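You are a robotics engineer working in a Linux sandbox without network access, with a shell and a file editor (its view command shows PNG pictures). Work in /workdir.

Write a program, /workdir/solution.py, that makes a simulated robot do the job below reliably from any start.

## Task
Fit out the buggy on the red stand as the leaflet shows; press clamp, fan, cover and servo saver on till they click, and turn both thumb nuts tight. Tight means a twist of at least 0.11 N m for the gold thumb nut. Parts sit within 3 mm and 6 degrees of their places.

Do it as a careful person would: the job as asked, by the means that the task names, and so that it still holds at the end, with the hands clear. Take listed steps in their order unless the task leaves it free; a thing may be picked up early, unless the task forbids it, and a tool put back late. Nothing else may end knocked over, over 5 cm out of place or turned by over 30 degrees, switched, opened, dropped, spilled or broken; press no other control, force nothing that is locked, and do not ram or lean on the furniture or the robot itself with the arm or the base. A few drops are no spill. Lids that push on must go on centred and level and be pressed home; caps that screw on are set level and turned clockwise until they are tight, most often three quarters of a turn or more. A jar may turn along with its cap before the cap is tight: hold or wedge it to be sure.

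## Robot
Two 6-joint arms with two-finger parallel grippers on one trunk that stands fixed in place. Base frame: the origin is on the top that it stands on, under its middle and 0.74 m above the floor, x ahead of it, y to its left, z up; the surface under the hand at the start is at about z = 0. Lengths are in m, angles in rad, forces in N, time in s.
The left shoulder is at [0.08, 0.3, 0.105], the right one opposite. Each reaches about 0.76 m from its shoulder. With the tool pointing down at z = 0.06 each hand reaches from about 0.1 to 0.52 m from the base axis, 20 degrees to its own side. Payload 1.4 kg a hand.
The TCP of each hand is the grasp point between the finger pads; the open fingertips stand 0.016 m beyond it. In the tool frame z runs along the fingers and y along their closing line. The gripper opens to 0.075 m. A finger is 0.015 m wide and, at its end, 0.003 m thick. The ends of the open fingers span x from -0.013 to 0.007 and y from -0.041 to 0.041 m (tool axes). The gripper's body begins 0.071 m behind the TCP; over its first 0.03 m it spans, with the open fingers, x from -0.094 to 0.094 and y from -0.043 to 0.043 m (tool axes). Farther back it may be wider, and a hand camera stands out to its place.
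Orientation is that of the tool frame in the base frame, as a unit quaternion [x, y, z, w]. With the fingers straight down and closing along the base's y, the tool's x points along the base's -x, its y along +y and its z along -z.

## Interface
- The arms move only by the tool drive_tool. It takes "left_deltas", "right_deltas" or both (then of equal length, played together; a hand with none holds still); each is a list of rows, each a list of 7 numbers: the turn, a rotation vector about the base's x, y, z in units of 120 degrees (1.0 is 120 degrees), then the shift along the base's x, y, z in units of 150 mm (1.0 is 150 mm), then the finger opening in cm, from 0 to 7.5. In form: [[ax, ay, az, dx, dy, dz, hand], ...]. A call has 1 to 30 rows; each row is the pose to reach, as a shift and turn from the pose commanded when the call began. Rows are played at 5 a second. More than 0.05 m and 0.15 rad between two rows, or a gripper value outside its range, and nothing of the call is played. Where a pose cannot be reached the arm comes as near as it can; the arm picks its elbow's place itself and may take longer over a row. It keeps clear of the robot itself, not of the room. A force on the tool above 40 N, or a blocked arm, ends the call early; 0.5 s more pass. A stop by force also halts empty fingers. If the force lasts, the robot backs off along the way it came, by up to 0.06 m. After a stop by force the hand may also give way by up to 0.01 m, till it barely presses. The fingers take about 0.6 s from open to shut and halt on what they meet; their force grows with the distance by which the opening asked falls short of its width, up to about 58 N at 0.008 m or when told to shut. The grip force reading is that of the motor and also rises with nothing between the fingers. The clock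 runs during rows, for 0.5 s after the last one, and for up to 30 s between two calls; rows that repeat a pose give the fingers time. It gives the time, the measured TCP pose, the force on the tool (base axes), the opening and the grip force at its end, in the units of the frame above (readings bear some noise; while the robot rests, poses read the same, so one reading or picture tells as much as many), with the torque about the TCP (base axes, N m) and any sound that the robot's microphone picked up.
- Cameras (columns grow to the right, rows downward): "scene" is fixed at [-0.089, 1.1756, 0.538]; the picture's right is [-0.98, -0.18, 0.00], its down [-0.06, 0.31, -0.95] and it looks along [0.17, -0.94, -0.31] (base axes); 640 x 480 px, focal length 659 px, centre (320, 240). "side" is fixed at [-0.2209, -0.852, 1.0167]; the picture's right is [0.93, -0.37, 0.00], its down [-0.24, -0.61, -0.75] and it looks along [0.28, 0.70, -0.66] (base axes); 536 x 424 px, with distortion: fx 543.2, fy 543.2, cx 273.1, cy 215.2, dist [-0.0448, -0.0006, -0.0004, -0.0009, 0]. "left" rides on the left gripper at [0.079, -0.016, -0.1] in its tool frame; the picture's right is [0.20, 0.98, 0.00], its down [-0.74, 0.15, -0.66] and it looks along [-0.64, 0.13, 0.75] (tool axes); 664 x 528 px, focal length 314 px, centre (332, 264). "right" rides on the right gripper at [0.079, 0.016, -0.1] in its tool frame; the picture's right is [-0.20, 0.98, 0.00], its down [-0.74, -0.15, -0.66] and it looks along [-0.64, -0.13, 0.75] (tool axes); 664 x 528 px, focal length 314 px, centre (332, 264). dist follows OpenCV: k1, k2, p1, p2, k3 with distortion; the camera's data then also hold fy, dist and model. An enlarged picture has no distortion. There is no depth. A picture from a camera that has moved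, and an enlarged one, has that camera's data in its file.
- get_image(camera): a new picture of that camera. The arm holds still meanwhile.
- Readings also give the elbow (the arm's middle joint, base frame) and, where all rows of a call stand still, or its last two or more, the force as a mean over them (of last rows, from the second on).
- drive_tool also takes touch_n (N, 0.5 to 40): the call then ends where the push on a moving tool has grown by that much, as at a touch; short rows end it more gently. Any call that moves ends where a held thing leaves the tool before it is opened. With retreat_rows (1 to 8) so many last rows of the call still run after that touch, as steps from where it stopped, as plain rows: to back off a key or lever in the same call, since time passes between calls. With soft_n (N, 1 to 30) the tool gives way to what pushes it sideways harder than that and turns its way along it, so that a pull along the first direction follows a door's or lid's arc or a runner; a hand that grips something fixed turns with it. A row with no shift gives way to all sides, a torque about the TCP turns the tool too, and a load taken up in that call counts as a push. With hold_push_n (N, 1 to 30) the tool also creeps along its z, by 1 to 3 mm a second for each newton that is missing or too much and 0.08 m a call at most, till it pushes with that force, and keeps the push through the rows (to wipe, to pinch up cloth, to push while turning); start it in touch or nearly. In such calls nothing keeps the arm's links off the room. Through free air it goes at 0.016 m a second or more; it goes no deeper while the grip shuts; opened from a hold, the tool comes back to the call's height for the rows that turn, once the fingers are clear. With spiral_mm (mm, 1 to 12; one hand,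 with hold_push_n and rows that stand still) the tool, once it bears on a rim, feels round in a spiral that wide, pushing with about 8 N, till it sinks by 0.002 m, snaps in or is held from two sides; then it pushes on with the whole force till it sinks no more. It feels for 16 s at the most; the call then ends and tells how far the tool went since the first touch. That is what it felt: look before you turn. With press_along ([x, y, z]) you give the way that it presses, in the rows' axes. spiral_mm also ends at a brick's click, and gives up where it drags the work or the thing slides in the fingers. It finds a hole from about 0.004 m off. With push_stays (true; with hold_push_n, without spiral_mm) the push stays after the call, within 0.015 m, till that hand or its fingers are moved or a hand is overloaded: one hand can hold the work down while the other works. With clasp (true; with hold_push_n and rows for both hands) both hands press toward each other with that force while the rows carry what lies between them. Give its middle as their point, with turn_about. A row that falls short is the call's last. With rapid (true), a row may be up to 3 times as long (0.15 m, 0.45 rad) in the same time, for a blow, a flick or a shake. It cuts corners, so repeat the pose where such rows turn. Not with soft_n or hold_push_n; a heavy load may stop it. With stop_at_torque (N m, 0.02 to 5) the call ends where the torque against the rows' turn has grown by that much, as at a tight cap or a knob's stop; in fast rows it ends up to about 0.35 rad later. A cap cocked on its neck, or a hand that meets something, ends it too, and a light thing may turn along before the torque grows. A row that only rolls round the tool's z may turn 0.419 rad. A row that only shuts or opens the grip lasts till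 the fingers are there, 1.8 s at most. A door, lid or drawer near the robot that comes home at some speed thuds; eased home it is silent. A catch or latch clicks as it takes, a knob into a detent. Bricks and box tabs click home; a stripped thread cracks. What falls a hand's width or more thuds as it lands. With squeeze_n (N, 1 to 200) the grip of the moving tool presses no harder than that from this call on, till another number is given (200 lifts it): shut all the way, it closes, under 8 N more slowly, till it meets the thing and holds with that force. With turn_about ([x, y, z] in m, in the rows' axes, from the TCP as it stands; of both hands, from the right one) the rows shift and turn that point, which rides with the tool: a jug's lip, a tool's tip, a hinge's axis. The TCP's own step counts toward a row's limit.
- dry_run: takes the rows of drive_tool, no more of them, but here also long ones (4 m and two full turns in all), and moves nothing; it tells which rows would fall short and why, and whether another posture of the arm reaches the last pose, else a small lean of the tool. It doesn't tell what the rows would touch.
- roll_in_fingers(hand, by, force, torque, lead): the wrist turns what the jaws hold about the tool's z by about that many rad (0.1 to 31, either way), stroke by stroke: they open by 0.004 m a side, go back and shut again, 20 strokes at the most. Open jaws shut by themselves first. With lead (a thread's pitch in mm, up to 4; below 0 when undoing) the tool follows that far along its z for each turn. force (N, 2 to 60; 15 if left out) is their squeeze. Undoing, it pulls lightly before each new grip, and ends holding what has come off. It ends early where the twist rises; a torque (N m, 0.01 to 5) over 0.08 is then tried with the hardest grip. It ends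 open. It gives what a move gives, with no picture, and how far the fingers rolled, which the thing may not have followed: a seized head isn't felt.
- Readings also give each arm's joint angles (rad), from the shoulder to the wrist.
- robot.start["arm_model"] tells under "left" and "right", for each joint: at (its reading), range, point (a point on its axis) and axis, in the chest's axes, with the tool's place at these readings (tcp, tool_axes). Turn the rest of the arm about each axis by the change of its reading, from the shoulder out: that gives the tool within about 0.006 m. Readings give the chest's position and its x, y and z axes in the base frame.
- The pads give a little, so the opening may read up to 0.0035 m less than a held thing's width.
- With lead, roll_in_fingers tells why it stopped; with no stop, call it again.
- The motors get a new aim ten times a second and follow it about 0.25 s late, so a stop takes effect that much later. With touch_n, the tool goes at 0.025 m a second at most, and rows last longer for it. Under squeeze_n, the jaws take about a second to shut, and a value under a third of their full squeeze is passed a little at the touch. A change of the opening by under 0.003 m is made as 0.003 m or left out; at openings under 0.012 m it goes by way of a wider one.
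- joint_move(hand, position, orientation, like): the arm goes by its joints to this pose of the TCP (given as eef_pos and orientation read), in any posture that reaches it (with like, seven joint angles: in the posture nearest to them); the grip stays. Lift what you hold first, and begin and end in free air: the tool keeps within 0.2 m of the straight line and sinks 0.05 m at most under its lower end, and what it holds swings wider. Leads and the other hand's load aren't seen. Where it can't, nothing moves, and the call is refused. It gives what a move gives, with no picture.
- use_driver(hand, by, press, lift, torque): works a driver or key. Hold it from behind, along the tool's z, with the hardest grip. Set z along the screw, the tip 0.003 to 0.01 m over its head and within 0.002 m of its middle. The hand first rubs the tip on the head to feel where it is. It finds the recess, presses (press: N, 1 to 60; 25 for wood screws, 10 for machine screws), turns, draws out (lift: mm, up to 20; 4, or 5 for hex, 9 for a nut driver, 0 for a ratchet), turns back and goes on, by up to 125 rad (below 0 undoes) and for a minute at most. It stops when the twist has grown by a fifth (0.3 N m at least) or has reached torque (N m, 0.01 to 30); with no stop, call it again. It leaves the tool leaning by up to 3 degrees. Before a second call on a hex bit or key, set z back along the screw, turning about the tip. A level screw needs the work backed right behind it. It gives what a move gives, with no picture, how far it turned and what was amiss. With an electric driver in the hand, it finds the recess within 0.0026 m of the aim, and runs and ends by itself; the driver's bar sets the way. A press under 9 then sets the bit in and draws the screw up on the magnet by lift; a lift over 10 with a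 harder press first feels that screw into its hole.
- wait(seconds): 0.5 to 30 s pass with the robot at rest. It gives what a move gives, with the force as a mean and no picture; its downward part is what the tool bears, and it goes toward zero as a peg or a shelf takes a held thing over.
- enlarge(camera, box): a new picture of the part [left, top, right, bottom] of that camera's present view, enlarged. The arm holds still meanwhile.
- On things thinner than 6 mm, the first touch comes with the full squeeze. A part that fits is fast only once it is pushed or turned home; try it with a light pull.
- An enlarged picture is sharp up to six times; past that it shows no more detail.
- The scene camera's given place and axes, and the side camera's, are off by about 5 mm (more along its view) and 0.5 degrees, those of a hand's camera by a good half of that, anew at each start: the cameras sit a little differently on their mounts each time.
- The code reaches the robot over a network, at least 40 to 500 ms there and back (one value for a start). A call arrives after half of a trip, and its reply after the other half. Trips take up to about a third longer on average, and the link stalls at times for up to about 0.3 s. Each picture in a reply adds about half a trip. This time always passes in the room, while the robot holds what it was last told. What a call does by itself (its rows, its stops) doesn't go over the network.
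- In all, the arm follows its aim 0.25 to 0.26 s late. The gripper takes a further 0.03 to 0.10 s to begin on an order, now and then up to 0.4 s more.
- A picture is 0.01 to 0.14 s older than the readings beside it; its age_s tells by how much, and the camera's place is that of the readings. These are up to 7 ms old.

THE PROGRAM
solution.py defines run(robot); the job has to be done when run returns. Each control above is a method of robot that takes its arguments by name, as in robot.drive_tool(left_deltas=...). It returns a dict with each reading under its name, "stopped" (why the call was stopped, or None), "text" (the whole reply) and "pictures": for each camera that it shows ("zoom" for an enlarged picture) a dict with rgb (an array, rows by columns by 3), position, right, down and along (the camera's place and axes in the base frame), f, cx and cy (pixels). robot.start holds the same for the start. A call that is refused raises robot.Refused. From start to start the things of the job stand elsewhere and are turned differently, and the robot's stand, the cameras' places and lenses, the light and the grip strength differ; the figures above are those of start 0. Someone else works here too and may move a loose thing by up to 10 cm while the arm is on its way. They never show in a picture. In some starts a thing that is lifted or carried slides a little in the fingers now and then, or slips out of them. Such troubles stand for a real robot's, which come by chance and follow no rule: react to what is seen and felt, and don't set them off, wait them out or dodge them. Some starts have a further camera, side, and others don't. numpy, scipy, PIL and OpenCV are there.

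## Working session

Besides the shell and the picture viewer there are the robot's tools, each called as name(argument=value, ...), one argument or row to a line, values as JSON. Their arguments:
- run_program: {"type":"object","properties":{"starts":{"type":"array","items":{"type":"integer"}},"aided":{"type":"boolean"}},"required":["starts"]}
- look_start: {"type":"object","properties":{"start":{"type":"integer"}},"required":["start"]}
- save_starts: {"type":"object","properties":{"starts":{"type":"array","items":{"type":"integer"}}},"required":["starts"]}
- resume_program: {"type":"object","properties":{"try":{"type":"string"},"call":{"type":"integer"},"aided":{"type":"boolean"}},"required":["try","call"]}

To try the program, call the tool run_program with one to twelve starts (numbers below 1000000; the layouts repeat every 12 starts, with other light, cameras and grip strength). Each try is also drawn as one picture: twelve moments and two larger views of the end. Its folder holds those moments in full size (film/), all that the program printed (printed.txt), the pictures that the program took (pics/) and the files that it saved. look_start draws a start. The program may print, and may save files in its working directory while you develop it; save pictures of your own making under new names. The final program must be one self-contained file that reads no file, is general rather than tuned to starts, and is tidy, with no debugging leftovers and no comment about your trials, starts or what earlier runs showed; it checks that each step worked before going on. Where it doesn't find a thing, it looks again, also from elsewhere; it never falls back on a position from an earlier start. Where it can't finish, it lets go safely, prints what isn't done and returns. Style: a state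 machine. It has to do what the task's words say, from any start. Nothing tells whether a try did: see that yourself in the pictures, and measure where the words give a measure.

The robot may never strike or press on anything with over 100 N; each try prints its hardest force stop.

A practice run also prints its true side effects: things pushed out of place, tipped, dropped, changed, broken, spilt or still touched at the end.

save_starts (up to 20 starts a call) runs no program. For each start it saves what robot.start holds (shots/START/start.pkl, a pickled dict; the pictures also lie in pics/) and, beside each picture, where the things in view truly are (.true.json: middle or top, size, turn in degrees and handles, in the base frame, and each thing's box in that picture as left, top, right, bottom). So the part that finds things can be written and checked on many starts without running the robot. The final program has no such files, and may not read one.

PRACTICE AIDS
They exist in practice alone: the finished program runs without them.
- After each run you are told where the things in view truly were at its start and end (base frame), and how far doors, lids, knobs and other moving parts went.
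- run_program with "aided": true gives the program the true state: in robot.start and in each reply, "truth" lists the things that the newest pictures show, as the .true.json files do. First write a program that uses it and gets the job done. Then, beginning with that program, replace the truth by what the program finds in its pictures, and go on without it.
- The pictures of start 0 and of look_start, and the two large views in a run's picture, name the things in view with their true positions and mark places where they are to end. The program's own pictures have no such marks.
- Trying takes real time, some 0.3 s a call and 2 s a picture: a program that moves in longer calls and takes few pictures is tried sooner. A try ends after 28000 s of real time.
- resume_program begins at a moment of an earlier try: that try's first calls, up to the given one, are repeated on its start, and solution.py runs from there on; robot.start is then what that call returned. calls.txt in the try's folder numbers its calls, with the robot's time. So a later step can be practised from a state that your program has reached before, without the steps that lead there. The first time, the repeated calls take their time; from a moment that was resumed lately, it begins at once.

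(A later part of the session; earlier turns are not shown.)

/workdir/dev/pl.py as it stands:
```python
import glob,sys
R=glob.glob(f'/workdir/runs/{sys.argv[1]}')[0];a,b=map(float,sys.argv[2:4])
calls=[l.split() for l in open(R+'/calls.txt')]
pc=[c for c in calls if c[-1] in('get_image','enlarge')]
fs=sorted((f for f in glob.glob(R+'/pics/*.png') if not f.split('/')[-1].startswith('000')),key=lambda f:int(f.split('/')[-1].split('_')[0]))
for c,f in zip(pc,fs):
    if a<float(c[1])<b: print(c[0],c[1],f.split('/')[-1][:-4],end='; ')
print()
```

run_program(
  starts=[183,184,185,186,187,188,189,190,191,192,193,194],
)

```text
start 183: the program ran to its end; ended at 2116 s after 923 calls; force stops 0; side effects: none; picture: runs/063_start183/film.png
truly, at the start (base frame, m): silver buggy motor middle [0.49, 0.076, 0.018], turned -179.0 degrees; orange speed controller middle [0.362, 0.163, 0.012], turned -133.0 degrees; purple receiver middle [0.412, 0.23, 0.008], turned -97.0 degrees; red banded servo middle [0.209, 0.221, 0.021], turned -179.0 degrees; long stick pack middle [0.348, -0.134, 0.012], turned 48.0 degrees; blue battery strap middle [0.199, -0.113, 0.007], turned 98.0 degrees; red finned motor clamp middle [0.606, -0.146, 0.013], turned 64.0 degrees; black cooling fan middle [0.482, 0.179, 0.006], turned -144.0 degrees; clear receiver cover middle [0.111, 0.157, 0.01], turned 55.0 degrees; white servo saver middle [0.146, 0.067, 0.006], turned 165.0 degrees; gold thumb nut middle [0.463, -0.11, 0.006], turned -52.0 degrees; boxed shocks middle [0.342, -0.32, 0.011], turned -90.0 degrees; club address label middle [0.5, -0.358, 0.075], turned -90.0 degrees; front right buggy wheel middle [0.407, 0.175, 0.062], turned to -0.0 degrees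 (shut 0.0, open 360.0); boxed bearings middle [0.392, -0.398, 0.012], turned -90.0 degrees; boxed pinions middle [0.325, -0.398, 0.01], turned -90.0 degrees
truly, at the end (base frame, m): silver buggy motor middle [0.353, -0.023, 0.063], turned 0.0 degrees; purple receiver middle [0.353, 0.076, 0.051], turned -90.0 degrees; red banded servo middle [0.353, 0.121, 0.064], turned -90.0 degrees; long stick pack middle [0.285, 0.045, 0.055], turned -90.0 degrees; blue battery strap middle [0.284, 0.044, 0.074], turned -90.0 degrees; red finned motor clamp middle [0.35, -0.023, 0.077], turned -91.0 degrees; black cooling fan middle [0.352, 0.027, 0.069], turned 180.0 degrees; clear receiver cover middle [0.352, 0.076, 0.053], turned 90.0 degrees; white servo saver middle [0.343, 0.129, 0.086], turned -91.0 degrees; gold thumb nut middle [0.284, 0.125, 0.076], turned -65.0 degrees; brown spares carton left bottom flap middle [0.25, -0.535, 0.008], turned to 0.0 degrees (shut 90.0, open 0.0); brown spares carton front bottom flap middle [0.246, -0.565, 0.002], turned to 0.0 degrees (shut 90.0, open 0.0); boxed servo middle [0.242, -0.398, 0.013], turned -90.0 degrees; brown spares carton left wall middle [0.332, -0.535, 0.008], turned to 2.0 degrees (shut 90.0, open 0.0); boxed pinions middle [0.325, -0.398, 0.01], turned -90.0 degrees; boxed motor middle [0.245, -0.32, 0.02], turned -90.0 degrees
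truly, parts that move: front right buggy wheel turns from 0 (shut) to 360 (open) degrees: -0 at the start, -0 to -0 on the way, -0 at the end; front left buggy wheel turns from 0 (shut) to 360 (open) degrees: -0 at the start, -0 to -0 on the way, -0 at the end; brown spares carton left bottom flap turns from 90 (shut) to 0 (open) degrees: 0 at the start, 0 to 0 on the way, 0 at the end; rear right buggy wheel turns from 0 (shut) to 360 (open) degrees: -0 at the start, -0 to -0 on the way, -0 at the end; rear left buggy wheel turns from 0 (shut) to 360 (open) degrees: -0 at the start, -0.2 to 1.2 on the way, 1.2 at the end; brown spares carton front bottom flap turns from 90 (shut) to 0 (open) degrees: 0 at the start, 0 to 0 on the way, 0 at the end; brown spares carton left wall turns from 90 (shut) to 0 (open) degrees: 2 at the start, 2 to 2 on the way, 2 at the end
  460 s: the motor is fitted
  576 s: the clamp is fitted
  871 s: the speed controller is fitted
  927 s: the fan is fitted
  979 s: the receiver is fitted
 1037 s: the cover is fitted
 1146 s: the servo is fitted
 1209 s: the servo saver is fitted
 1414 s: the pack is fitted
 1471 s: the strap is fitted
 1768 s: the thumb nut is fitted
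 2111 s: the thumb nut is fitted
 2116 s: 12 of 12 parts are fitted

start 184: the program ran to its end; ended at 1930 s after 972 calls; force stops 0; side effects: none; picture: runs/063_start184/film.png
truly, at the start (base frame, m): silver buggy motor middle [0.417, -0.024, 0.018], turned -165.0 degrees; orange speed controller middle [0.138, 0.213, 0.012], turned -74.0 degrees; purple receiver middle [0.193, 0.297, 0.008], turned 110.0 degrees; red banded servo middle [0.112, 0.112, 0.021], turned 19.0 degrees; long stick pack middle [0.219, -0.136, 0.012], turned -152.0 degrees; blue battery strap middle [0.308, -0.226, 0.007], turned 2.0 degrees; red finned motor clamp middle [0.377, -0.158, 0.013], turned -132.0 degrees; black cooling fan middle [0.424, 0.037, 0.006], turned 70.0 degrees; clear receiver cover middle [0.295, 0.213, 0.01], turned -12.0 degrees; white servo saver middle [0.342, 0.301, 0.006], turned 34.0 degrees; gold thumb nut middle [0.194, 0.167, 0.006], turned -55.0 degrees; gold thumb nut middle [0.11, -0.102, 0.006], turned 74.0 degrees; club address label middle [0.45, -0.358, 0.075], turned -90.0 degrees; label feeder middle [0.476, -0.358, 0.038], turned -90.0 degrees; front right buggy wheel middle [0.357, 0.175, 0.062], turned to -0.0 degrees (shut 0.0, open 360.0); boxed shocks middle [0.292, -0.32, 0.011], turned -90.0 degrees
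truly, at the end (base frame, m): silver buggy motor middle [0.303, -0.023, 0.063], turned 0.0 degrees; orange speed controller middle [0.301, 0.027, 0.055], turned 90.0 degrees; purple receiver middle [0.302, 0.076, 0.051], turned -90.0 degrees; red banded servo middle [0.302, 0.12, 0.064], turned -90.0 degrees; long stick pack middle [0.234, 0.044, 0.055], turned -90.0 degrees; blue battery strap middle [0.234, 0.044, 0.074], turned 90.0 degrees; red finned motor clamp middle [0.3, -0.023, 0.077], turned -90.0 degrees; black cooling fan middle [0.301, 0.027, 0.069], turned 0.0 degrees; clear receiver cover middle [0.302, 0.076, 0.053], turned -89.0 degrees; white servo saver middle [0.292, 0.128, 0.086], turned -91.0 degrees; gold thumb nut middle [0.233, 0.124, 0.076], turned -117.0 degrees; gold thumb nut middle [0.234, -0.036, 0.076], turned -1.0 degrees; brown spares carton left bottom flap middle [0.2, -0.535, 0.008], turned to 0.0 degrees (shut 90.0, open 0.0); brown spares carton left wall middle [0.282, -0.535, 0.008], turned to 2.0 degrees (shut 90.0, open 0.0); boxed servo middle [0.192, -0.398, 0.013], turned -90.0 degrees; brown spares carton middle [0.282, -0.565, 0.002], turned -90.0 degrees
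truly, parts that move: front right buggy wheel turns from 0 (shut) to 360 (open) degrees: -0 at the start, -0 to -0 on the way, 0 at the end; front left buggy wheel turns from 0 (shut) to 360 (open) degrees: -0 at the start, -3.6 to -0 on the way, -3.1 at the end; rear right buggy wheel turns from 0 (shut) to 360 (open) degrees: -0 at the start, -0 to -0 on the way, 0 at the end; rear left buggy wheel turns from 0 (shut) to 360 (open) degrees: -0 at the start, -0 to -0 on the way, 0 at the end; brown spares carton left bottom flap turns from 90 (shut) to 0 (open) degrees: 0 at the start, 0 to 0 on the way, 0 at the end; brown spares carton left wall turns from 90 (shut) to 0 (open) degrees: 2 at the start, 2 to 2 on the way, 2 at the end; brown spares carton front bottom flap turns from 90 (shut) to 0 (open) degrees: 0 at the start, 0 to 0 on the way, 0 at the end
  366 s: the motor is fitted
  475 s: the clamp is fitted
  657 s: the speed controller is fitted
  703 s: the fan is fitted
  778 s: the receiver is fitted
  835 s: the cover is fitted
  911 s: the servo is fitted
  954 s: the servo saver is fitted
 1235 s: the pack is fitted
 1392 s: the strap is fitted
 1643 s: the thumb nut is fitted
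 1926 s: the thumb nut is fitted
 1930 s: 12 of 12 parts are fitted

start 185: the program ran to its end; ended at 2317 s after 979 calls; force stops 0; side effects: none; picture: runs/063_start185/film.png
truly, at the start (base frame, m): silver buggy motor middle [0.143, 0.093, 0.018], turned -133.0 degrees; orange speed controller middle [0.126, 0.421, 0.012], turned 117.0 degrees; purple receiver middle [0.438, 0.422, 0.008], turned 106.0 degrees; red banded servo middle [0.359, 0.453, 0.021], turned 141.0 degrees; long stick pack middle [0.368, 0.073, 0.012], turned -10.0 degrees; blue battery strap middle [0.327, -0.099, 0.007], turned 2.0 degrees; red finned motor clamp middle [0.405, -0.01, 0.013], turned 121.0 degrees; black cooling fan middle [0.138, 0.229, 0.006], turned 86.0 degrees; clear receiver cover middle [0.191, 0.328, 0.01], turned 161.0 degrees; white servo saver middle [0.375, 0.396, 0.006], turned 6.0 degrees; gold thumb nut middle [0.317, 0.323, 0.006], turned -103.0 degrees; gold thumb nut middle [0.419, 0.306, 0.006], turned 128.0 degrees; front right buggy wheel middle [0.407, 0.325, 0.062], turned to -0.5 degrees (shut 0.0, open 360.0); boxed bearings middle [0.392, -0.248, 0.012], turned -90.0 degrees; buggy chassis middle [0.32, 0.204, 0.076], turned -90.0 degrees; club address label middle [0.5, -0.208, 0.075], turned -90.0 degrees
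truly, at the end (base frame, m): silver buggy motor middle [0.353, 0.126, 0.063], turned 1.0 degrees; orange speed controller middle [0.351, 0.178, 0.055], turned 90.0 degrees; purple receiver middle [0.352, 0.226, 0.051], turned -90.0 degrees; red banded servo middle [0.351, 0.271, 0.064], turned -90.0 degrees; long stick pack middle [0.283, 0.195, 0.055], turned -90.0 degrees; blue battery strap middle [0.283, 0.195, 0.074], turned 90.0 degrees; red finned motor clamp middle [0.35, 0.127, 0.077], turned -89.0 degrees; black cooling fan middle [0.351, 0.178, 0.069], turned -180.0 degrees; clear receiver cover middle [0.352, 0.226, 0.053], turned 90.0 degrees; white servo saver middle [0.341, 0.279, 0.086], turned -91.0 degrees; gold thumb nut middle [0.284, 0.275, 0.076], turned 36.0 degrees; gold thumb nut middle [0.284, 0.115, 0.076], turned -74.0 degrees; front left buggy wheel middle [0.233, 0.325, 0.062], turned to 0.1 degrees (shut 0.0, open 360.0); brown spares carton back bottom flap middle [0.246, -0.555, 0.011], turned to 0.0 degrees (shut 90.0, open 0.0); brown spares carton back wall middle [0.332, -0.555, 0.011], turned to 178.0 degrees (shut 90.0, open 0.0); brown spares carton front bottom flap middle [0.246, -0.415, 0.002], turned to 0.0 degrees (shut 90.0, open 0.0)
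truly, parts that move: front right buggy wheel turns from 0 (shut) to 360 (open) degrees: -0.5 at the start, -0.5 to -0.4 on the way, -0.4 at the end; front left buggy wheel turns from 0 (shut) to 360 (open) degrees: 0 at the start, 0 to 0.1 on the way, 0.1 at the end; rear right buggy wheel turns from 0 (shut) to 360 (open) degrees: 0 at the start, 0 to 0.1 on the way, 0.1 at the end; rear left buggy wheel turns from 0 (shut) to 360 (open) degrees: 0 at the start, 0 to 0.1 on the way, 0.1 at the end; brown spares carton back bottom flap turns from 90 (shut) to 0 (open) degrees: 0 at the start, 0 to 0 on the way, 0 at the end; brown spares carton back wall turns from 90 (shut) to 0 (open) degrees: 178 at the start, 178 to 178 on the way, 178 at the end; brown spares carton front bottom flap turns from 90 (shut) to 0 (open) degrees: 0 at the start, 0 to 0 on the way, 0 at the end; brown spares carton left bottom flap turns from 90 (shut) to 0 (open) degrees: 0 at the start, 0 to 0 on the way, 0 at the end
  371 s: setback, as the motor is not where it was
  552 s: the motor is fitted
  688 s: the clamp is fitted
  750 s: the speed controller is fitted
  806 s: the fan is fitted
  858 s: the receiver is fitted
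  994 s: the cover is fitted
 1097 s: the servo is fitted
 1158 s: the servo saver is fitted
 1372 s: the pack is fitted
 1700 s: the strap is fitted
 2003 s: the thumb nut is fitted
 2312 s: the thumb nut is fitted
 2317 s: 12 of 12 parts are fitted

start 186: the program ran to its end; ended at 1998 s after 960 calls; force stops 0; side effects: none; picture: runs/063_start186/film.png
truly, at the start (base frame, m): silver buggy motor middle [0.585, -0.146, 0.018], turned -88.0 degrees; orange speed controller middle [0.414, 0.293, 0.012], turned 170.0 degrees; purple receiver middle [0.306, 0.354, 0.008], turned 123.0 degrees; red banded servo middle [0.277, 0.3, 0.021], turned 110.0 degrees; long stick pack middle [0.208, -0.085, 0.012], turned -11.0 degrees; blue battery strap middle [0.243, -0.189, 0.007], turned 21.0 degrees; red finned motor clamp middle [0.444, 0.004, 0.013], turned 58.0 degrees; black cooling fan middle [0.427, 0.097, 0.006], turned 42.0 degrees; clear receiver cover middle [0.188, 0.258, 0.01], turned -89.0 degrees; white servo saver middle [0.186, 0.16, 0.006], turned 58.0 degrees; gold thumb nut middle [0.272, 0.201, 0.006], turned 105.0 degrees; front right buggy wheel middle [0.407, 0.225, 0.062], turned to -0.0 degrees (shut 0.0, open 360.0); club address label middle [0.5, -0.308, 0.075], turned -90.0 degrees; boxed bearings middle [0.392, -0.348, 0.012], turned -90.0 degrees; boxed shocks middle [0.342, -0.27, 0.011], turned -90.0 degrees; boxed pinions middle [0.325, -0.348, 0.01], turned -90.0 degrees
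truly, at the end (base frame, m): silver buggy motor middle [0.353, 0.027, 0.063], turned 0.0 degrees; orange speed controller middle [0.352, 0.078, 0.055], turned 89.0 degrees; purple receiver middle [0.352, 0.127, 0.051], turned -90.0 degrees; red banded servo middle [0.352, 0.171, 0.064], turned -91.0 degrees; long stick pack middle [0.284, 0.096, 0.055], turned -90.0 degrees; blue battery strap middle [0.284, 0.095, 0.074], turned 90.0 degrees; red finned motor clamp middle [0.35, 0.028, 0.077], turned 90.0 degrees; black cooling fan middle [0.352, 0.078, 0.069], turned -1.0 degrees; clear receiver cover middle [0.352, 0.127, 0.053], turned 90.0 degrees; white servo saver middle [0.342, 0.18, 0.086], turned -90.0 degrees; gold thumb nut middle [0.284, 0.176, 0.076], turned 149.0 degrees; gold thumb nut middle [0.283, 0.016, 0.076], turned 39.0 degrees; brown spares carton left bottom flap middle [0.25, -0.485, 0.008], turned to 0.0 degrees (shut 90.0, open 0.0); brown spares carton front bottom flap middle [0.246, -0.515, 0.002], turned to 0.0 degrees (shut 90.0, open 0.0); brown spares carton left wall middle [0.332, -0.485, 0.008], turned to 2.0 degrees (shut 90.0, open 0.0); brown spares carton middle [0.332, -0.515, 0.002], turned -90.0 degrees
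truly, parts that move: front right buggy wheel turns from 0 (shut) to 360 (open) degrees: -0 at the start, -0 to -0 on the way, -0 at the end; front left buggy wheel turns from 0 (shut) to 360 (open) degrees: -0 at the start, -0 to -0 on the way, -0 at the end; rear right buggy wheel turns from 0 (shut) to 360 (open) degrees: -0 at the start, -0 to -0 on the way, -0 at the end; rear left buggy wheel turns from 0 (shut) to 360 (open) degrees: -0 at the start, -0 to -0 on the way, -0 at the end; brown spares carton left wall turns from 90 (shut) to 0 (open) degrees: 2 at the start, 2 to 2 on the way, 2 at the end; brown spares carton back wall turns from 90 (shut) to 0 (open) degrees: 178 at the start, 178 to 178 on the way, 178 at the end; brown spares carton left bottom flap turns from 90 (shut) to 0 (open) degrees: 0 at the start, 0 to 0 on the way, 0 at the end; brown spares carton front bottom flap turns from 90 (shut) to 0 (open) degrees: 0 at the start, 0 to 0 on the way, 0 at the end
  394 s: the motor is fitted
  424 s: setback, as the left arm stopped: stopped in row 26 (left hand): the held thing left the tool; the commanded pose is now the measured one
  519 s: the clamp is fitted
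  572 s: the speed controller is fitted
  623 s: the fan is fitted
  677 s: the receiver is fitted
  692 s: setback, as joint_move was refused: it found no way there; nothing moved
  886 s: the cover is fitted
  979 s: the servo is fitted
 1028 s: the servo saver is fitted
 1158 s: the pack is fitted
 1444 s: the strap is fitted
 1717 s: the thumb nut is fitted
 1994 s: the thumb nut is fitted
 1998 s: 12 of 12 parts are fitted

start 187: the program ran to its end; ended at 2514 s after 1201 calls; force stops 0; side effects: none; picture: runs/063_start187/film.png
truly, at the start (base frame, m): silver buggy motor middle [0.359, 0.091, 0.018], turned 157.0 degrees; orange speed controller middle [0.081, 0.531, 0.012], turned 8.0 degrees; purple receiver middle [0.217, 0.322, 0.008], turned 81.0 degrees; red banded servo middle [0.454, 0.617, 0.021], turned -88.0 degrees; long stick pack middle [0.204, 0.087, 0.012], turned 1.0 degrees; blue battery strap middle [0.365, 0.015, 0.007], turned -6.0 degrees; red finned motor clamp middle [0.509, 0.189, 0.013], turned 132.0 degrees; black cooling fan middle [0.453, 0.311, 0.006], turned 99.0 degrees; clear receiver cover middle [0.554, 0.563, 0.01], turned 123.0 degrees; white servo saver middle [0.384, 0.179, 0.006], turned -169.0 degrees; gold thumb nut middle [0.287, 0.453, 0.006], turned -101.0 degrees; gold thumb nut middle [0.45, 0.227, 0.006], turned 0.0 degrees; buggy chassis middle [0.32, 0.304, 0.076], turned -90.0 degrees; brown spares carton left top flap middle [0.414, -0.285, 0.008], turned to 0.0 degrees (shut 90.0, open 0.0); brown spares carton front top flap middle [0.418, -0.315, 0.002], turned to 0.0 degrees (shut 90.0, open 0.0); brown spares carton left wall middle [0.332, -0.285, 0.008], turned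 to 2.0 degrees (shut 90.0, open 0.0)
truly, at the end (base frame, m): silver buggy motor middle [0.353, 0.227, 0.063], turned 0.0 degrees; orange speed controller middle [0.352, 0.278, 0.055], turned -90.0 degrees; purple receiver middle [0.351, 0.326, 0.051], turned -90.0 degrees; red banded servo middle [0.352, 0.371, 0.064], turned -90.0 degrees; long stick pack middle [0.284, 0.295, 0.055], turned -91.0 degrees; blue battery strap middle [0.284, 0.296, 0.074], turned 90.0 degrees; red finned motor clamp middle [0.35, 0.227, 0.077], turned -90.0 degrees; black cooling fan middle [0.352, 0.278, 0.069], turned 180.0 degrees; clear receiver cover middle [0.352, 0.326, 0.053], turned -90.0 degrees; white servo saver middle [0.342, 0.379, 0.086], turned -90.0 degrees; gold thumb nut middle [0.284, 0.375, 0.076], turned -158.0 degrees; gold thumb nut middle [0.284, 0.215, 0.076], turned -19.0 degrees; front left buggy wheel middle [0.233, 0.425, 0.062], turned to 0.0 degrees (shut 0.0, open 360.0); brown spares carton back bottom flap middle [0.246, -0.455, 0.011], turned to 0.0 degrees (shut 90.0, open 0.0); front right buggy wheel middle [0.407, 0.425, 0.062], turned to 0.0 degrees (shut 0.0, open 360.0); brown spares carton back wall middle [0.332, -0.455, 0.011], turned to 178.0 degrees (shut 90.0, open 0.0)
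truly, parts that move: brown spares carton left top flap turns from 90 (shut) to 0 (open) degrees: 0 at the start, 0 to 0 on the way, 0 at the end; brown spares carton front top flap turns from 90 (shut) to 0 (open) degrees: 0 at the start, 0 to 0 on the way, 0 at the end; brown spares carton left wall turns from 90 (shut) to 0 (open) degrees: 2 at the start, 2 to 2 on the way, 2 at the end; rear right buggy wheel turns from 0 (shut) to 360 (open) degrees: -0 at the start, -0 to -0 on the way, 0 at the end; front right buggy wheel turns from 0 (shut) to 360 (open) degrees: -0 at the start, -0 to -0 on the way, 0 at the end; rear left buggy wheel turns from 0 (shut) to 360 (open) degrees: -0 at the start, -0 to -0 on the way, 0 at the end; front left buggy wheel turns from 0 (shut) to 360 (open) degrees: -0 at the start, -0 to -0 on the way, 0 at the end; brown spares carton back bottom flap turns from 90 (shut) to 0 (open) degrees: 0 at the start, 0 to 0 on the way, 0 at the end
  409 s: the motor is fitted
  507 s: the clamp is fitted
  553 s: the speed controller is fitted
  599 s: the fan is fitted
  611 s: setback, as the strap is not where it was
  860 s: the receiver is fitted
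  940 s: the cover is fitted
  989 s: the servo is fitted
 1859 s: the servo saver is fitted
 1903 s: the pack is fitted
 1952 s: the strap is fitted
 2207 s: the thumb nut is fitted
 2510 s: the thumb nut is fitted
 2514 s: 12 of 12 parts are fitted

start 188: the program ran to its end; ended at 1804 s after 862 calls; force stops 0; side effects: none; picture: runs/063_start188/film.png
truly, at the start (base frame, m): silver buggy motor middle [0.438, -0.06, 0.018], turned 67.0 degrees; orange speed controller middle [0.424, 0.298, 0.012], turned 41.0 degrees; purple receiver middle [0.434, 0.372, 0.008], turned -144.0 degrees; red banded servo middle [0.464, 0.083, 0.021], turned 83.0 degrees; long stick pack middle [0.34, -0.095, 0.012], turned -70.0 degrees; blue battery strap middle [0.187, -0.148, 0.007], turned -19.0 degrees; red finned motor clamp middle [0.529, -0.171, 0.013], turned -120.0 degrees; black cooling fan middle [0.119, 0.233, 0.006], turned -172.0 degrees; clear receiver cover middle [0.177, -0.053, 0.01], turned 113.0 degrees; white servo saver middle [0.434, 0.227, 0.006], turned -6.0 degrees; gold thumb nut middle [0.225, 0.103, 0.006], turned -11.0 degrees; gold thumb nut middle [0.327, -0.193, 0.006], turned -87.0 degrees; front right buggy wheel middle [0.407, 0.225, 0.062], turned to -0.0 degrees (shut 0.0, open 360.0); club address label middle [0.5, -0.308, 0.075], turned -90.0 degrees; boxed bearings middle [0.392, -0.348, 0.012], turned -90.0 degrees; boxed shocks middle [0.342, -0.27, 0.011], turned -90.0 degrees
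truly, at the end (base frame, m): silver buggy motor middle [0.353, 0.027, 0.063], turned 0.0 degrees; orange speed controller middle [0.351, 0.078, 0.055], turned 90.0 degrees; purple receiver middle [0.352, 0.127, 0.051], turned -90.0 degrees; red banded servo middle [0.351, 0.171, 0.064], turned -90.0 degrees; long stick pack middle [0.283, 0.096, 0.055], turned -90.0 degrees; blue battery strap middle [0.283, 0.095, 0.074], turned 90.0 degrees; red finned motor clamp middle [0.35, 0.027, 0.077], turned -90.0 degrees; black cooling fan middle [0.351, 0.078, 0.069], turned -89.0 degrees; clear receiver cover middle [0.352, 0.126, 0.053], turned -90.0 degrees; white servo saver middle [0.341, 0.179, 0.086], turned -90.0 degrees; gold thumb nut middle [0.284, 0.015, 0.076], turned -28.0 degrees; gold thumb nut middle [0.283, 0.175, 0.076], turned -116.0 degrees; brown spares carton left bottom flap middle [0.25, -0.485, 0.008], turned to 0.0 degrees (shut 90.0, open 0.0); brown spares carton front bottom flap middle [0.246, -0.515, 0.002], turned to 0.0 degrees (shut 90.0, open 0.0); brown spares carton left wall middle [0.332, -0.485, 0.008], turned to 2.0 degrees (shut 90.0, open 0.0); boxed servo middle [0.242, -0.348, 0.013], turned -90.0 degrees
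truly, parts that move: front right buggy wheel turns from 0 (shut) to 360 (open) degrees: -0 at the start, -0 to -0 on the way, -0 at the end; front left buggy wheel turns from 0 (shut) to 360 (open) degrees: -0 at the start, -0 to -0 on the way, -0 at the end; rear right buggy wheel turns from 0 (shut) to 360 (open) degrees: -0 at the start, -0 to -0 on the way, -0 at the end; rear left buggy wheel turns from 0 (shut) to 360 (open) degrees: -0 at the start, -0 to -0 on the way, -0 at the end; brown spares carton left bottom flap turns from 90 (shut) to 0 (open) degrees: 0 at the start, 0 to 0 on the way, 0 at the end; brown spares carton front bottom flap turns from 90 (shut) to 0 (open) degrees: 0 at the start, 0 to 0 on the way, 0 at the end; brown spares carton left wall turns from 90 (shut) to 0 (open) degrees: 2 at the start, 2 to 2 on the way, 2 at the end
  440 s: the motor is fitted
  529 s: the clamp is fitted
  558 s: setback, as the left arm stopped: stopped in row 24 (left hand): the held thing left the tool; the commanded pose is now the measured one
  637 s: the speed controller is fitted
  805 s: the fan is fitted
  858 s: the receiver is fitted
  913 s: the cover is fitted
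 1000 s: the servo is fitted
 1062 s: the servo saver is fitted
 1165 s: the pack is fitted
 1213 s: the strap is fitted
 1479 s: the thumb nut is fitted
 1800 s: the thumb nut is fitted
 1804 s: 12 of 12 parts are fitted

start 189: the program ran to its end; ended at 1794 s after 914 calls; force stops 0; side effects: none; picture: runs/063_start189/film.png
truly, at the start (base frame, m): silver buggy motor middle [0.415, -0.186, 0.018], turned 94.0 degrees; orange speed controller middle [0.355, 0.242, 0.012], turned 103.0 degrees; purple receiver middle [0.254, 0.342, 0.008], turned -19.0 degrees; red banded servo middle [0.074, 0.143, 0.021], turned -156.0 degrees; long stick pack middle [0.132, -0.009, 0.012], turned 101.0 degrees; blue battery strap middle [0.151, -0.179, 0.007], turned -14.0 degrees; red finned motor clamp middle [0.396, -0.059, 0.013], turned 95.0 degrees; black cooling fan middle [0.432, 0.25, 0.006], turned 71.0 degrees; white servo saver middle [0.139, 0.202, 0.006], turned -157.0 degrees; gold thumb nut middle [0.285, -0.163, 0.006], turned -4.0 degrees; gold thumb nut middle [0.015, 0.088, 0.006], turned -146.0 degrees; club address label middle [0.45, -0.358, 0.075], turned -90.0 degrees; label feeder middle [0.476, -0.358, 0.038], turned -90.0 degrees; front right buggy wheel middle [0.357, 0.175, 0.062], turned to -0.0 degrees (shut 0.0, open 360.0); boxed shocks middle [0.292, -0.32, 0.011], turned -90.0 degrees; boxed bearings middle [0.342, -0.398, 0.012], turned -90.0 degrees
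truly, at the end (base frame, m): silver buggy motor middle [0.304, -0.023, 0.063], turned 0.0 degrees; orange speed controller middle [0.301, 0.028, 0.055], turned -90.0 degrees; purple receiver middle [0.301, 0.077, 0.051], turned -90.0 degrees; red banded servo middle [0.301, 0.121, 0.064], turned -90.0 degrees; long stick pack middle [0.234, 0.045, 0.055], turned -90.0 degrees; blue battery strap middle [0.233, 0.045, 0.074], turned -90.0 degrees; red finned motor clamp middle [0.3, -0.023, 0.077], turned -90.0 degrees; black cooling fan middle [0.301, 0.028, 0.069], turned 0.0 degrees; clear receiver cover middle [0.302, 0.076, 0.053], turned -90.0 degrees; white servo saver middle [0.291, 0.129, 0.086], turned -90.0 degrees; gold thumb nut middle [0.234, -0.035, 0.076], turned 166.0 degrees; gold thumb nut middle [0.234, 0.125, 0.076], turned -2.0 degrees; brown spares carton left bottom flap middle [0.2, -0.535, 0.008], turned to 0.0 degrees (shut 90.0, open 0.0); brown spares carton left wall middle [0.282, -0.535, 0.008], turned to 2.0 degrees (shut 90.0, open 0.0); brown spares carton front bottom flap middle [0.196, -0.565, 0.002], turned to 0.0 degrees (shut 90.0, open 0.0); boxed servo middle [0.192, -0.398, 0.013], turned -90.0 degrees
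truly, parts that move: front right buggy wheel turns from 0 (shut) to 360 (open) degrees: -0 at the start, -0 to -0 on the way, 0 at the end; front left buggy wheel turns from 0 (shut) to 360 (open) degrees: -0 at the start, -0 to -0 on the way, 0 at the end; brown spares carton left bottom flap turns from 90 (shut) to 0 (open) degrees: 0 at the start, 0 to 0 on the way, 0 at the end; brown spares carton left wall turns from 90 (shut) to 0 (open) degrees: 2 at the start, 2 to 2 on the way, 2 at the end; rear right buggy wheel turns from 0 (shut) to 360 (open) degrees: -0 at the start, -0 to -0 on the way, -0 at the end; rear left buggy wheel turns from 0 (shut) to 360 (open) degrees: -0 at the start, -0 to -0 on the way, 0 at the end; brown spares carton front bottom flap turns from 90 (shut) to 0 (open) degrees: 0 at the start, 0 to 0 on the way, 0 at the end
  332 s: the motor is fitted
  454 s: the clamp is fitted
  511 s: the speed controller is fitted
  562 s: the fan is fitted
  603 s: the receiver is fitted
  738 s: setback, as the cover has not gone home
  845 s: the cover is fitted
  888 s: the servo is fitted
 1075 s: the servo saver is fitted
 1174 s: the pack is fitted
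 1226 s: the strap is fitted
 1244 s: setback, as the thumb nut is not where it was
 1519 s: the thumb nut is fitted
 1790 s: the thumb nut is fitted
 1794 s: 12 of 12 parts are fitted

start 190: the program ran to its end; ended at 1648 s after 851 calls; force stops 0; side effects: none; picture: runs/063_start190/film.png
truly, at the start (base frame, m): silver buggy motor middle [0.412, -0.019, 0.018], turned 138.0 degrees; orange speed controller middle [0.307, 0.222, 0.012], turned 135.0 degrees; purple receiver middle [0.121, 0.122, 0.008], turned 110.0 degrees; red banded servo middle [0.146, 0.234, 0.021], turned -151.0 degrees; long stick pack middle [0.186, -0.159, 0.012], turned -15.0 degrees; blue battery strap middle [0.191, -0.226, 0.007], turned 1.0 degrees; red finned motor clamp middle [0.39, -0.151, 0.013], turned 117.0 degrees; black cooling fan middle [0.352, 0.289, 0.006], turned 177.0 degrees; clear receiver cover middle [0.116, -0.006, 0.01], turned -91.0 degrees; white servo saver middle [0.178, 0.024, 0.006], turned -27.0 degrees; gold thumb nut middle [0.298, 0.284, 0.006], turned 53.0 degrees; gold thumb nut middle [0.364, -0.3, 0.006], turned 135.0 degrees; club address label middle [0.45, -0.358, 0.075], turned -90.0 degrees; label feeder middle [0.476, -0.358, 0.038], turned -90.0 degrees; front right buggy wheel middle [0.357, 0.175, 0.062], turned to -0.0 degrees (shut 0.0, open 360.0); boxed shocks middle [0.292, -0.32, 0.011], turned -90.0 degrees
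truly, at the end (base frame, m): silver buggy motor middle [0.304, -0.023, 0.063], turned 0.0 degrees; orange speed controller middle [0.302, 0.027, 0.055], turned 90.0 degrees; purple receiver middle [0.302, 0.076, 0.051], turned -90.0 degrees; red banded servo middle [0.302, 0.121, 0.064], turned -90.0 degrees; long stick pack middle [0.234, 0.045, 0.055], turned -90.0 degrees; blue battery strap middle [0.234, 0.044, 0.074], turned -90.0 degrees; red finned motor clamp middle [0.3, -0.023, 0.077], turned 90.0 degrees; black cooling fan middle [0.302, 0.027, 0.069], turned 90.0 degrees; clear receiver cover middle [0.302, 0.076, 0.053], turned -90.0 degrees; white servo saver middle [0.293, 0.129, 0.086], turned -90.0 degrees; gold thumb nut middle [0.234, 0.125, 0.076], turned -123.0 degrees; gold thumb nut middle [0.234, -0.035, 0.076], turned 90.0 degrees; brown spares carton left bottom flap middle [0.2, -0.535, 0.008], turned to 0.0 degrees (shut 90.0, open 0.0); brown spares carton left wall middle [0.282, -0.535, 0.008], turned to 2.0 degrees (shut 90.0, open 0.0); brown spares carton front bottom flap middle [0.196, -0.565, 0.002], turned to 0.0 degrees (shut 90.0, open 0.0); boxed servo middle [0.192, -0.398, 0.013], turned -90.0 degrees
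truly, parts that move: front right buggy wheel turns from 0 (shut) to 360 (open) degrees: -0 at the start, -0.1 to -0 on the way, -0.1 at the end; front left buggy wheel turns from 0 (shut) to 360 (open) degrees: -0 at the start, -65.9 to -0 on the way, -65.9 at the end; rear right buggy wheel turns from 0 (shut) to 360 (open) degrees: -0 at the start, -0.1 to -0 on the way, -0.1 at the end; rear left buggy wheel turns from 0 (shut) to 360 (open) degrees: -0 at the start, -0.1 to -0 on the way, -0.1 at the end; brown spares carton left bottom flap turns from 90 (shut) to 0 (open) degrees: 0 at the start, 0 to 0 on the way, 0 at the end; brown spares carton left wall turns from 90 (shut) to 0 (open) degrees: 2 at the start, 2 to 2 on the way, 2 at the end; brown spares carton front bottom flap turns from 90 (shut) to 0 (open) degrees: 0 at the start, 0 to 0 on the way, 0 at the end
  332 s: the motor is fitted
  447 s: the clamp is fitted
  534 s: the speed controller is fitted
  586 s: the fan is fitted
  644 s: the receiver is fitted
  689 s: the cover is fitted
  875 s: the servo is fitted
  950 s: the servo saver is fitted
 1060 s: the pack is fitted
 1100 s: the strap is fitted
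 1362 s: the thumb nut is fitted
 1644 s: the thumb nut is fitted
 1648 s: 12 of 12 parts are fitted

start 191: the program ran to its end; ended at 2750 s after 1152 calls; force stops 0; side effects: buggy servo on the floor; picture: runs/063_start191/film.png
truly, at the start (base frame, m): silver buggy motor middle [0.269, -0.157, 0.018], turned -8.0 degrees; red banded servo middle [0.185, 0.246, 0.021], turned -100.0 degrees; long stick pack middle [0.117, -0.137, 0.012], turned -33.0 degrees; blue battery strap middle [0.368, -0.269, 0.007], turned 89.0 degrees; red finned motor clamp middle [0.448, -0.23, 0.013], turned 95.0 degrees; black cooling fan middle [0.272, 0.206, 0.006], turned -175.0 degrees; clear receiver cover middle [0.162, 0.324, 0.01], turned -164.0 degrees; white servo saver middle [0.37, -0.011, 0.006], turned 55.0 degrees; gold thumb nut middle [0.378, 0.317, 0.006], turned -20.0 degrees; gold thumb nut middle [0.384, -0.087, 0.006], turned 109.0 degrees; club address label middle [0.45, -0.358, 0.075], turned -90.0 degrees; label feeder middle [0.476, -0.358, 0.038], turned -90.0 degrees; front right buggy wheel middle [0.357, 0.175, 0.062], turned to -0.0 degrees (shut 0.0, open 360.0); boxed shocks middle [0.292, -0.32, 0.011], turned -90.0 degrees; boxed bearings middle [0.342, -0.398, 0.012], turned -90.0 degrees; boxed pinions middle [0.275, -0.398, 0.01], turned -90.0 degrees
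truly, at the end (base frame, m): silver buggy motor middle [0.304, -0.024, 0.063], turned 0.0 degrees; orange speed controller middle [0.302, 0.028, 0.055], turned -90.0 degrees; purple receiver middle [0.302, 0.076, 0.051], turned -90.0 degrees; long stick pack middle [0.117, -0.137, 0.012], turned -33.0 degrees; blue battery strap middle [0.068, 0.111, 0.007], turned 150.0 degrees; red finned motor clamp middle [0.3, -0.023, 0.077], turned 90.0 degrees; black cooling fan middle [0.302, 0.028, 0.069], turned 90.0 degrees; clear receiver cover middle [0.302, 0.076, 0.053], turned 90.0 degrees; white servo saver middle [0.419, 0.094, 0.006], turned -90.0 degrees; gold thumb nut middle [0.378, 0.317, 0.006], turned -20.0 degrees; gold thumb nut middle [0.384, -0.087, 0.006], turned 109.0 degrees; brown spares carton left bottom flap middle [0.2, -0.535, 0.008], turned to 0.0 degrees (shut 90.0, open 0.0); brown spares carton left wall middle [0.282, -0.535, 0.008], turned to 2.0 degrees (shut 90.0, open 0.0); brown spares carton front bottom flap middle [0.196, -0.565, 0.002], turned to 0.0 degrees (shut 90.0, open 0.0); boxed servo middle [0.192, -0.398, 0.013], turned -90.0 degrees; brown spares carton middle [0.282, -0.565, 0.002], turned -90.0 degrees
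truly, parts that move: front right buggy wheel turns from 0 (shut) to 360 (open) degrees: -0 at the start, -0 to -0 on the way, 0 at the end; front left buggy wheel turns from 0 (shut) to 360 (open) degrees: -0 at the start, -0 to -0 on the way, 0 at the end; brown spares carton left bottom flap turns from 90 (shut) to 0 (open) degrees: 0 at the start, 0 to 0 on the way, 0 at the end; rear right buggy wheel turns from 0 (shut) to 360 (open) degrees: -0 at the start, -0 to -0 on the way, 0 at the end; rear left buggy wheel turns from 0 (shut) to 360 (open) degrees: -0 at the start, -0 to -0 on the way, 0 at the end; brown spares carton left wall turns from 90 (shut) to 0 (open) degrees: 2 at the start, 2 to 2 on the way, 2 at the end; brown spares carton front bottom flap turns from 90 (shut) to 0 (open) degrees: 0 at the start, 0 to 0 on the way, 0 at the end; brown spares carton left top flap turns from 90 (shut) to 0 (open) degrees: 0 at the start, 0 to 0 on the way, 0 at the end
  370 s: setback, as the right arm stopped: stopped in row 3 (right hand): the held thing left the tool; the commanded pose is now the measured one
  425 s: the motor is fitted
  541 s: the clamp is fitted
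  799 s: the speed controller is fitted
  879 s: the fan is fitted
  926 s: the receiver is fitted
  943 s: setback, as the left arm stopped: stopped in row 1 (left hand): the held thing left the tool; the commanded pose is now the measured one
 1067 s: the cover is fitted
 1092 s: setback, as the left arm stopped: stopped in row 15 (left hand): the held thing left the tool; the commanded pose is now the measured one
 1970 s: setback, as the left arm stopped: a pose was out of reach
 2735 s: giving up, as not all parts can be found; not fitted: servo, servo saver, pack, strap, thumb nut, thumb nut
 2749 s: 6 of 12 parts are fitted

start 192: the program ran to its end; ended at 2464 s after 1009 calls; force stops 0; side effects: none; picture: runs/063_start192/film.png
truly, at the start (base frame, m): silver buggy motor middle [0.443, -0.128, 0.018], turned 143.0 degrees; orange speed controller middle [0.433, 0.221, 0.012], turned -56.0 degrees; purple receiver middle [0.275, 0.191, 0.008], turned -146.0 degrees; red banded servo middle [0.018, 0.131, 0.021], turned -117.0 degrees; long stick pack middle [0.136, -0.084, 0.012], turned 150.0 degrees; blue battery strap middle [0.185, -0.185, 0.007], turned -3.0 degrees; red finned motor clamp middle [0.384, -0.251, 0.013], turned -30.0 degrees; black cooling fan middle [0.326, 0.214, 0.006], turned 95.0 degrees; clear receiver cover middle [0.184, 0.25, 0.01], turned 82.0 degrees; white servo saver middle [0.357, 0.263, 0.006], turned -55.0 degrees; gold thumb nut middle [0.3, 0.297, 0.006], turned 148.0 degrees; club address label middle [0.45, -0.358, 0.075], turned -90.0 degrees; label feeder middle [0.476, -0.358, 0.038], turned -90.0 degrees; front right buggy wheel middle [0.357, 0.175, 0.062], turned to -0.0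 degrees (shut 0.0, open 360.0); boxed shocks middle [0.292, -0.32, 0.011], turned -90.0 degrees; boxed bearings middle [0.342, -0.398, 0.012], turned -90.0 degrees
truly, at the end (base frame, m): silver buggy motor middle [0.304, -0.024, 0.063], turned 0.0 degrees; orange speed controller middle [0.302, 0.027, 0.055], turned -90.0 degrees; purple receiver middle [0.302, 0.075, 0.051], turned -90.0 degrees; red banded servo middle [0.302, 0.121, 0.064], turned -90.0 degrees; long stick pack middle [0.235, 0.045, 0.055], turned -90.0 degrees; blue battery strap middle [0.234, 0.046, 0.074], turned -90.0 degrees; red finned motor clamp middle [0.3, -0.023, 0.077], turned -90.0 degrees; black cooling fan middle [0.302, 0.027, 0.069], turned 0.0 degrees; clear receiver cover middle [0.302, 0.076, 0.053], turned -90.0 degrees; white servo saver middle [0.292, 0.129, 0.086], turned -90.0 degrees; gold thumb nut middle [0.234, -0.035, 0.076], turned 29.0 degrees; gold thumb nut middle [0.235, 0.125, 0.076], turned -137.0 degrees; brown spares carton left bottom flap middle [0.2, -0.535, 0.008], turned to 0.0 degrees (shut 90.0, open 0.0); brown spares carton left wall middle [0.282, -0.535, 0.008], turned to 2.0 degrees (shut 90.0, open 0.0); brown spares carton front bottom flap middle [0.196, -0.565, 0.002], turned to 0.0 degrees (shut 90.0, open 0.0); boxed servo middle [0.192, -0.398, 0.013], turned -90.0 degrees
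truly, parts that move: front right buggy wheel turns from 0 (shut) to 360 (open) degrees: -0 at the start, -0 to -0 on the way, -0 at the end; front left buggy wheel turns from 0 (shut) to 360 (open) degrees: -0 at the start, -0 to -0 on the way, -0 at the end; brown spares carton left bottom flap turns from 90 (shut) to 0 (open) degrees: 0 at the start, 0 to 0 on the way, 0 at the end; rear right buggy wheel turns from 0 (shut) to 360 (open) degrees: -0 at the start, -0 to -0 on the way, 0 at the end; rear left buggy wheel turns from 0 (shut) to 360 (open) degrees: -0 at the start, -1.7 to -0 on the way, -1.7 at the end; brown spares carton left wall turns from 90 (shut) to 0 (open) degrees: 2 at the start, 2 to 2 on the way, 2 at the end; brown spares carton front bottom flap turns from 90 (shut) to 0 (open) degrees: 0 at the start, 0 to 0 on the way, 0 at the end; door lever turns from 0 (shut) to 40 (open) degrees: -0 at the start, -0 to -0 on the way, -0 at the end
  495 s: the motor is fitted
  506 s: setback, as the clamp is not where it was
  668 s: the clamp is fitted
  730 s: the speed controller is fitted
  802 s: the fan is fitted
 1151 s: the receiver is fitted
 1211 s: the cover is fitted
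 1273 s: the servo is fitted
 1309 s: setback, as the left arm stopped: stopped in row 1 (left hand): the held thing left the tool; the commanded pose is now the measured one
 1496 s: the servo saver is fitted
 1631 s: the pack is fitted
 1798 s: the strap is fitted
 2119 s: the thumb nut is fitted
 2458 s: the thumb nut is fitted
 2464 s: 12 of 12 parts are fitted

start 193: the program ran to its end; ended at 1707 s after 866 calls; force stops 0; side effects: none; picture: runs/063_start193/film.png
truly, at the start (base frame, m): silver buggy motor middle [0.455, 0.148, 0.018], turned -167.0 degrees; orange speed controller middle [0.244, 0.513, 0.012], turned -131.0 degrees; purple receiver middle [0.397, 0.503, 0.008], turned -142.0 degrees; red banded servo middle [0.103, 0.458, 0.021], turned 74.0 degrees; long stick pack middle [0.174, 0.192, 0.012], turned 21.0 degrees; blue battery strap middle [0.19, -0.003, 0.007], turned 2.0 degrees; red finned motor clamp middle [0.338, 0.099, 0.013], turned 31.0 degrees; black cooling fan middle [0.428, 0.413, 0.006], turned -154.0 degrees; clear receiver cover middle [0.351, 0.564, 0.01], turned -74.0 degrees; white servo saver middle [0.207, 0.367, 0.006], turned 165.0 degrees; gold thumb nut middle [0.128, 0.082, 0.006], turned -42.0 degrees; gold thumb nut middle [0.178, 0.471, 0.006], turned 115.0 degrees; brown spares carton left top flap middle [0.414, -0.285, 0.008], turned to 0.0 degrees (shut 90.0, open 0.0); brown spares carton front top flap middle [0.418, -0.315, 0.002], turned to 0.0 degrees (shut 90.0, open 0.0); brown spares carton left wall middle [0.332, -0.285, 0.008], turned to 2.0 degrees (shut 90.0, open 0.0); boxed bearings middle [0.392, -0.148, 0.012], turned -90.0 degrees
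truly, at the end (base frame, m): silver buggy motor middle [0.354, 0.227, 0.063], turned 0.0 degrees; orange speed controller middle [0.352, 0.278, 0.055], turned -90.0 degrees; purple receiver middle [0.351, 0.326, 0.051], turned -90.0 degrees; red banded servo middle [0.351, 0.371, 0.064], turned -90.0 degrees; long stick pack middle [0.285, 0.295, 0.055], turned -90.0 degrees; blue battery strap middle [0.284, 0.295, 0.074], turned 90.0 degrees; red finned motor clamp middle [0.35, 0.227, 0.077], turned 90.0 degrees; black cooling fan middle [0.352, 0.278, 0.069], turned 1.0 degrees; clear receiver cover middle [0.352, 0.326, 0.053], turned -90.0 degrees; white servo saver middle [0.341, 0.379, 0.086], turned -90.0 degrees; gold thumb nut middle [0.284, 0.375, 0.076], turned 13.0 degrees; gold thumb nut middle [0.284, 0.215, 0.076], turned 96.0 degrees; front left buggy wheel middle [0.233, 0.426, 0.062], turned to -0.0 degrees (shut 0.0, open 360.0); brown spares carton back bottom flap middle [0.246, -0.455, 0.011], turned to 0.0 degrees (shut 90.0, open 0.0); front right buggy wheel middle [0.407, 0.425, 0.062], turned to -0.0 degrees (shut 0.0, open 360.0); brown spares carton back wall middle [0.332, -0.455, 0.011], turned to 178.0 degrees (shut 90.0, open 0.0)
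truly, parts that move: brown spares carton left top flap turns from 90 (shut) to 0 (open) degrees: 0 at the start, 0 to 0 on the way, 0 at the end; brown spares carton front top flap turns from 90 (shut) to 0 (open) degrees: 0 at the start, 0 to 0 on the way, 0 at the end; brown spares carton left wall turns from 90 (shut) to 0 (open) degrees: 2 at the start, 2 to 2 on the way, 2 at the end; front left buggy wheel turns from 0 (shut) to 360 (open) degrees: -0 at the start, -0 to -0 on the way, -0 at the end; front right buggy wheel turns from 0 (shut) to 360 (open) degrees: -0 at the start, -0 to -0 on the way, -0 at the end; brown spares carton back bottom flap turns from 90 (shut) to 0 (open) degrees: 0 at the start, 0 to 0 on the way, 0 at the end; rear left buggy wheel turns from 0 (shut) to 360 (open) degrees: -0 at the start, -0 to -0 on the way, -0 at the end; rear right buggy wheel turns from 0 (shut) to 360 (open) degrees: -0 at the start, -1.2 to -0 on the way, -1.2 at the end
  361 s: the motor is fitted
  453 s: the clamp is fitted
  498 s: the speed controller is fitted
  638 s: the fan is fitted
  716 s: the receiver is fitted
  770 s: the cover is fitted
  798 s: setback, as the left arm stopped: stopped in row 15 (left hand): the held thing left the tool; the commanded pose is now the measured one
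  900 s: the servo is fitted
  971 s: the servo saver is fitted
 1029 s: the pack is fitted
 1065 s: the strap is fitted
 1326 s: the thumb nut is fitted
 1356 s: setback, as the left arm stopped: stopped in row 9 (left hand): the held thing left the tool; the commanded pose is now the measured one
 1703 s: the thumb nut is fitted
 1707 s: 12 of 12 parts are fitted

start 194: the program ran to its end; ended at 2496 s after 1063 calls; force stops 0; side effects: none; picture: runs/063_start194/film.png
truly, at the start (base frame, m): silver buggy motor middle [0.51, -0.198, 0.018], turned 6.0 degrees; orange speed controller middle [0.37, 0.212, 0.012], turned -88.0 degrees; purple receiver middle [0.411, 0.029, 0.008], turned -6.0 degrees; red banded servo middle [0.305, 0.271, 0.021], turned 104.0 degrees; long stick pack middle [0.249, -0.122, 0.012], turned 34.0 degrees; blue battery strap middle [0.235, -0.237, 0.007], turned -17.0 degrees; red finned motor clamp middle [0.372, -0.17, 0.013], turned 90.0 degrees; black cooling fan middle [0.296, 0.189, 0.006], turned 7.0 degrees; white servo saver middle [0.12, -0.069, 0.006], turned -152.0 degrees; gold thumb nut middle [0.061, -0.07, 0.006], turned -77.0 degrees; gold thumb nut middle [0.044, 0.109, 0.006], turned 3.0 degrees; club address label middle [0.45, -0.358, 0.075], turned -90.0 degrees; label feeder middle [0.476, -0.358, 0.038], turned -90.0 degrees; front right buggy wheel middle [0.357, 0.175, 0.062], turned to -0.0 degrees (shut 0.0, open 360.0); boxed shocks middle [0.292, -0.32, 0.011], turned -90.0 degrees; boxed bearings middle [0.342, -0.398, 0.012], turned -90.0 degrees
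truly, at the end (base frame, m): silver buggy motor middle [0.305, -0.024, 0.063], turned 0.0 degrees; orange speed controller middle [0.302, 0.028, 0.055], turned 90.0 degrees; purple receiver middle [0.303, 0.076, 0.051], turned -90.0 degrees; red banded servo middle [0.302, 0.121, 0.064], turned -90.0 degrees; long stick pack middle [0.236, 0.044, 0.055], turned -90.0 degrees; blue battery strap middle [0.234, 0.045, 0.074], turned -90.0 degrees; red finned motor clamp middle [0.301, -0.023, 0.077], turned 90.0 degrees; black cooling fan middle [0.302, 0.028, 0.069], turned -89.0 degrees; clear receiver cover middle [0.302, 0.076, 0.053], turned -90.0 degrees; white servo saver middle [0.292, 0.129, 0.086], turned -90.0 degrees; gold thumb nut middle [0.234, 0.125, 0.076], turned 102.0 degrees; gold thumb nut middle [0.235, -0.035, 0.076], turned -118.0 degrees; brown spares carton left bottom flap middle [0.2, -0.535, 0.008], turned to 0.0 degrees (shut 90.0, open 0.0); brown spares carton left wall middle [0.282, -0.535, 0.008], turned to 2.0 degrees (shut 90.0, open 0.0); boxed servo middle [0.192, -0.398, 0.013], turned -90.0 degrees; brown spares carton front bottom flap middle [0.196, -0.565, 0.002], turned to 0.0 degrees (shut 90.0, open 0.0)
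truly, parts that move: front right buggy wheel turns from 0 (shut) to 360 (open) degrees: -0 at the start, -0 to -0 on the way, 0 at the end; front left buggy wheel turns from 0 (shut) to 360 (open) degrees: -0 at the start, -0 to -0 on the way, 0 at the end; brown spares carton left bottom flap turns from 90 (shut) to 0 (open) degrees: 0 at the start, 0 to 0 on the way, 0 at the end; rear right buggy wheel turns from 0 (shut) to 360 (open) degrees: -0 at the start, -0 to -0 on the way, 0 at the end; rear left buggy wheel turns from 0 (shut) to 360 (open) degrees: -0 at the start, -5.2 to 3.7 on the way, 3.7 at the end; brown spares carton left wall turns from 90 (shut) to 0 (open) degrees: 2 at the start, 2 to 2 on the way, 2 at the end; brown spares carton front bottom flap turns from 90 (shut) to 0 (open) degrees: 0 at the start, 0 to 0 on the way, 0 at the end
  417 s: the motor is fitted
  548 s: the clamp is fitted
  659 s: the speed controller is fitted
 1206 s: the fan is fitted
 1253 s: the receiver is fitted
 1407 s: the cover is fitted
 1455 s: the servo is fitted
 1512 s: the servo saver is fitted
 1854 s: the pack is fitted
 1910 s: the strap is fitted
 2199 s: the thumb nut is fitted
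 2491 s: the thumb nut is fitted
 2496 s: 12 of 12 parts are fitted
```

```bash
cd /workdir; python dev/pl.py 063_start191 1060 1125; python dev/pl.py 063_start190 680 880; awk '$2>1065 && $2<1100' runs/063_start191/calls.txt | tr '\n' ';'
```

```text
537 1067.5 588_left; 538 1067.8 589_zoom; 540 1076.2 591_zoom; 551 1095.4 602_left; 552 1095.7 603_zoom; 554 1104.4 605_left; 556 1109.6 607_left; 558 1115.7 610_left; 
374 689.1 419_right; 375 689.2 420_zoom; 377 703.0 422_zoom; 386 713.5 432_zoom; 388 717.4 434_zoom; 397 743.4 443_zoom; 405 753.9 452_zoom; 408 765.8 455_left; 409 765.9 456_zoom; 420 790.3 468_zoom; 431 806.7 479_left; 432 806.8 480_zoom; 434 814.7 482_zoom; 444 827.7 492_zoom; 455 842.8 504_zoom; 465 857.8 514_zoom; 467 859.3 516_left; 468 859.4 517_zoom; 479 874.6 528_left; 480 874.8 529_zoom; 
535 1065.4 s drive_tool;536 1067.3 s drive_tool;537 1067.5 s get_image;538 1067.8 s enlarge;539 1076.0 s drive_tool;540 1076.2 s enlarge;541 1078.9 s drive_tool;542 1080.5 s drive_tool;543 1081.7 s drive_tool;544 1083.6 s drive_tool;545 1084.7 s drive_tool;546 1085.8 s drive_tool;547 1090.8 s drive_tool;548 1091.7 s joint_move;549 1093.2 s drive_tool;550 1095.2 s drive_tool;551 1095.4 s get_image;552 1095.7 s enlarge;
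```

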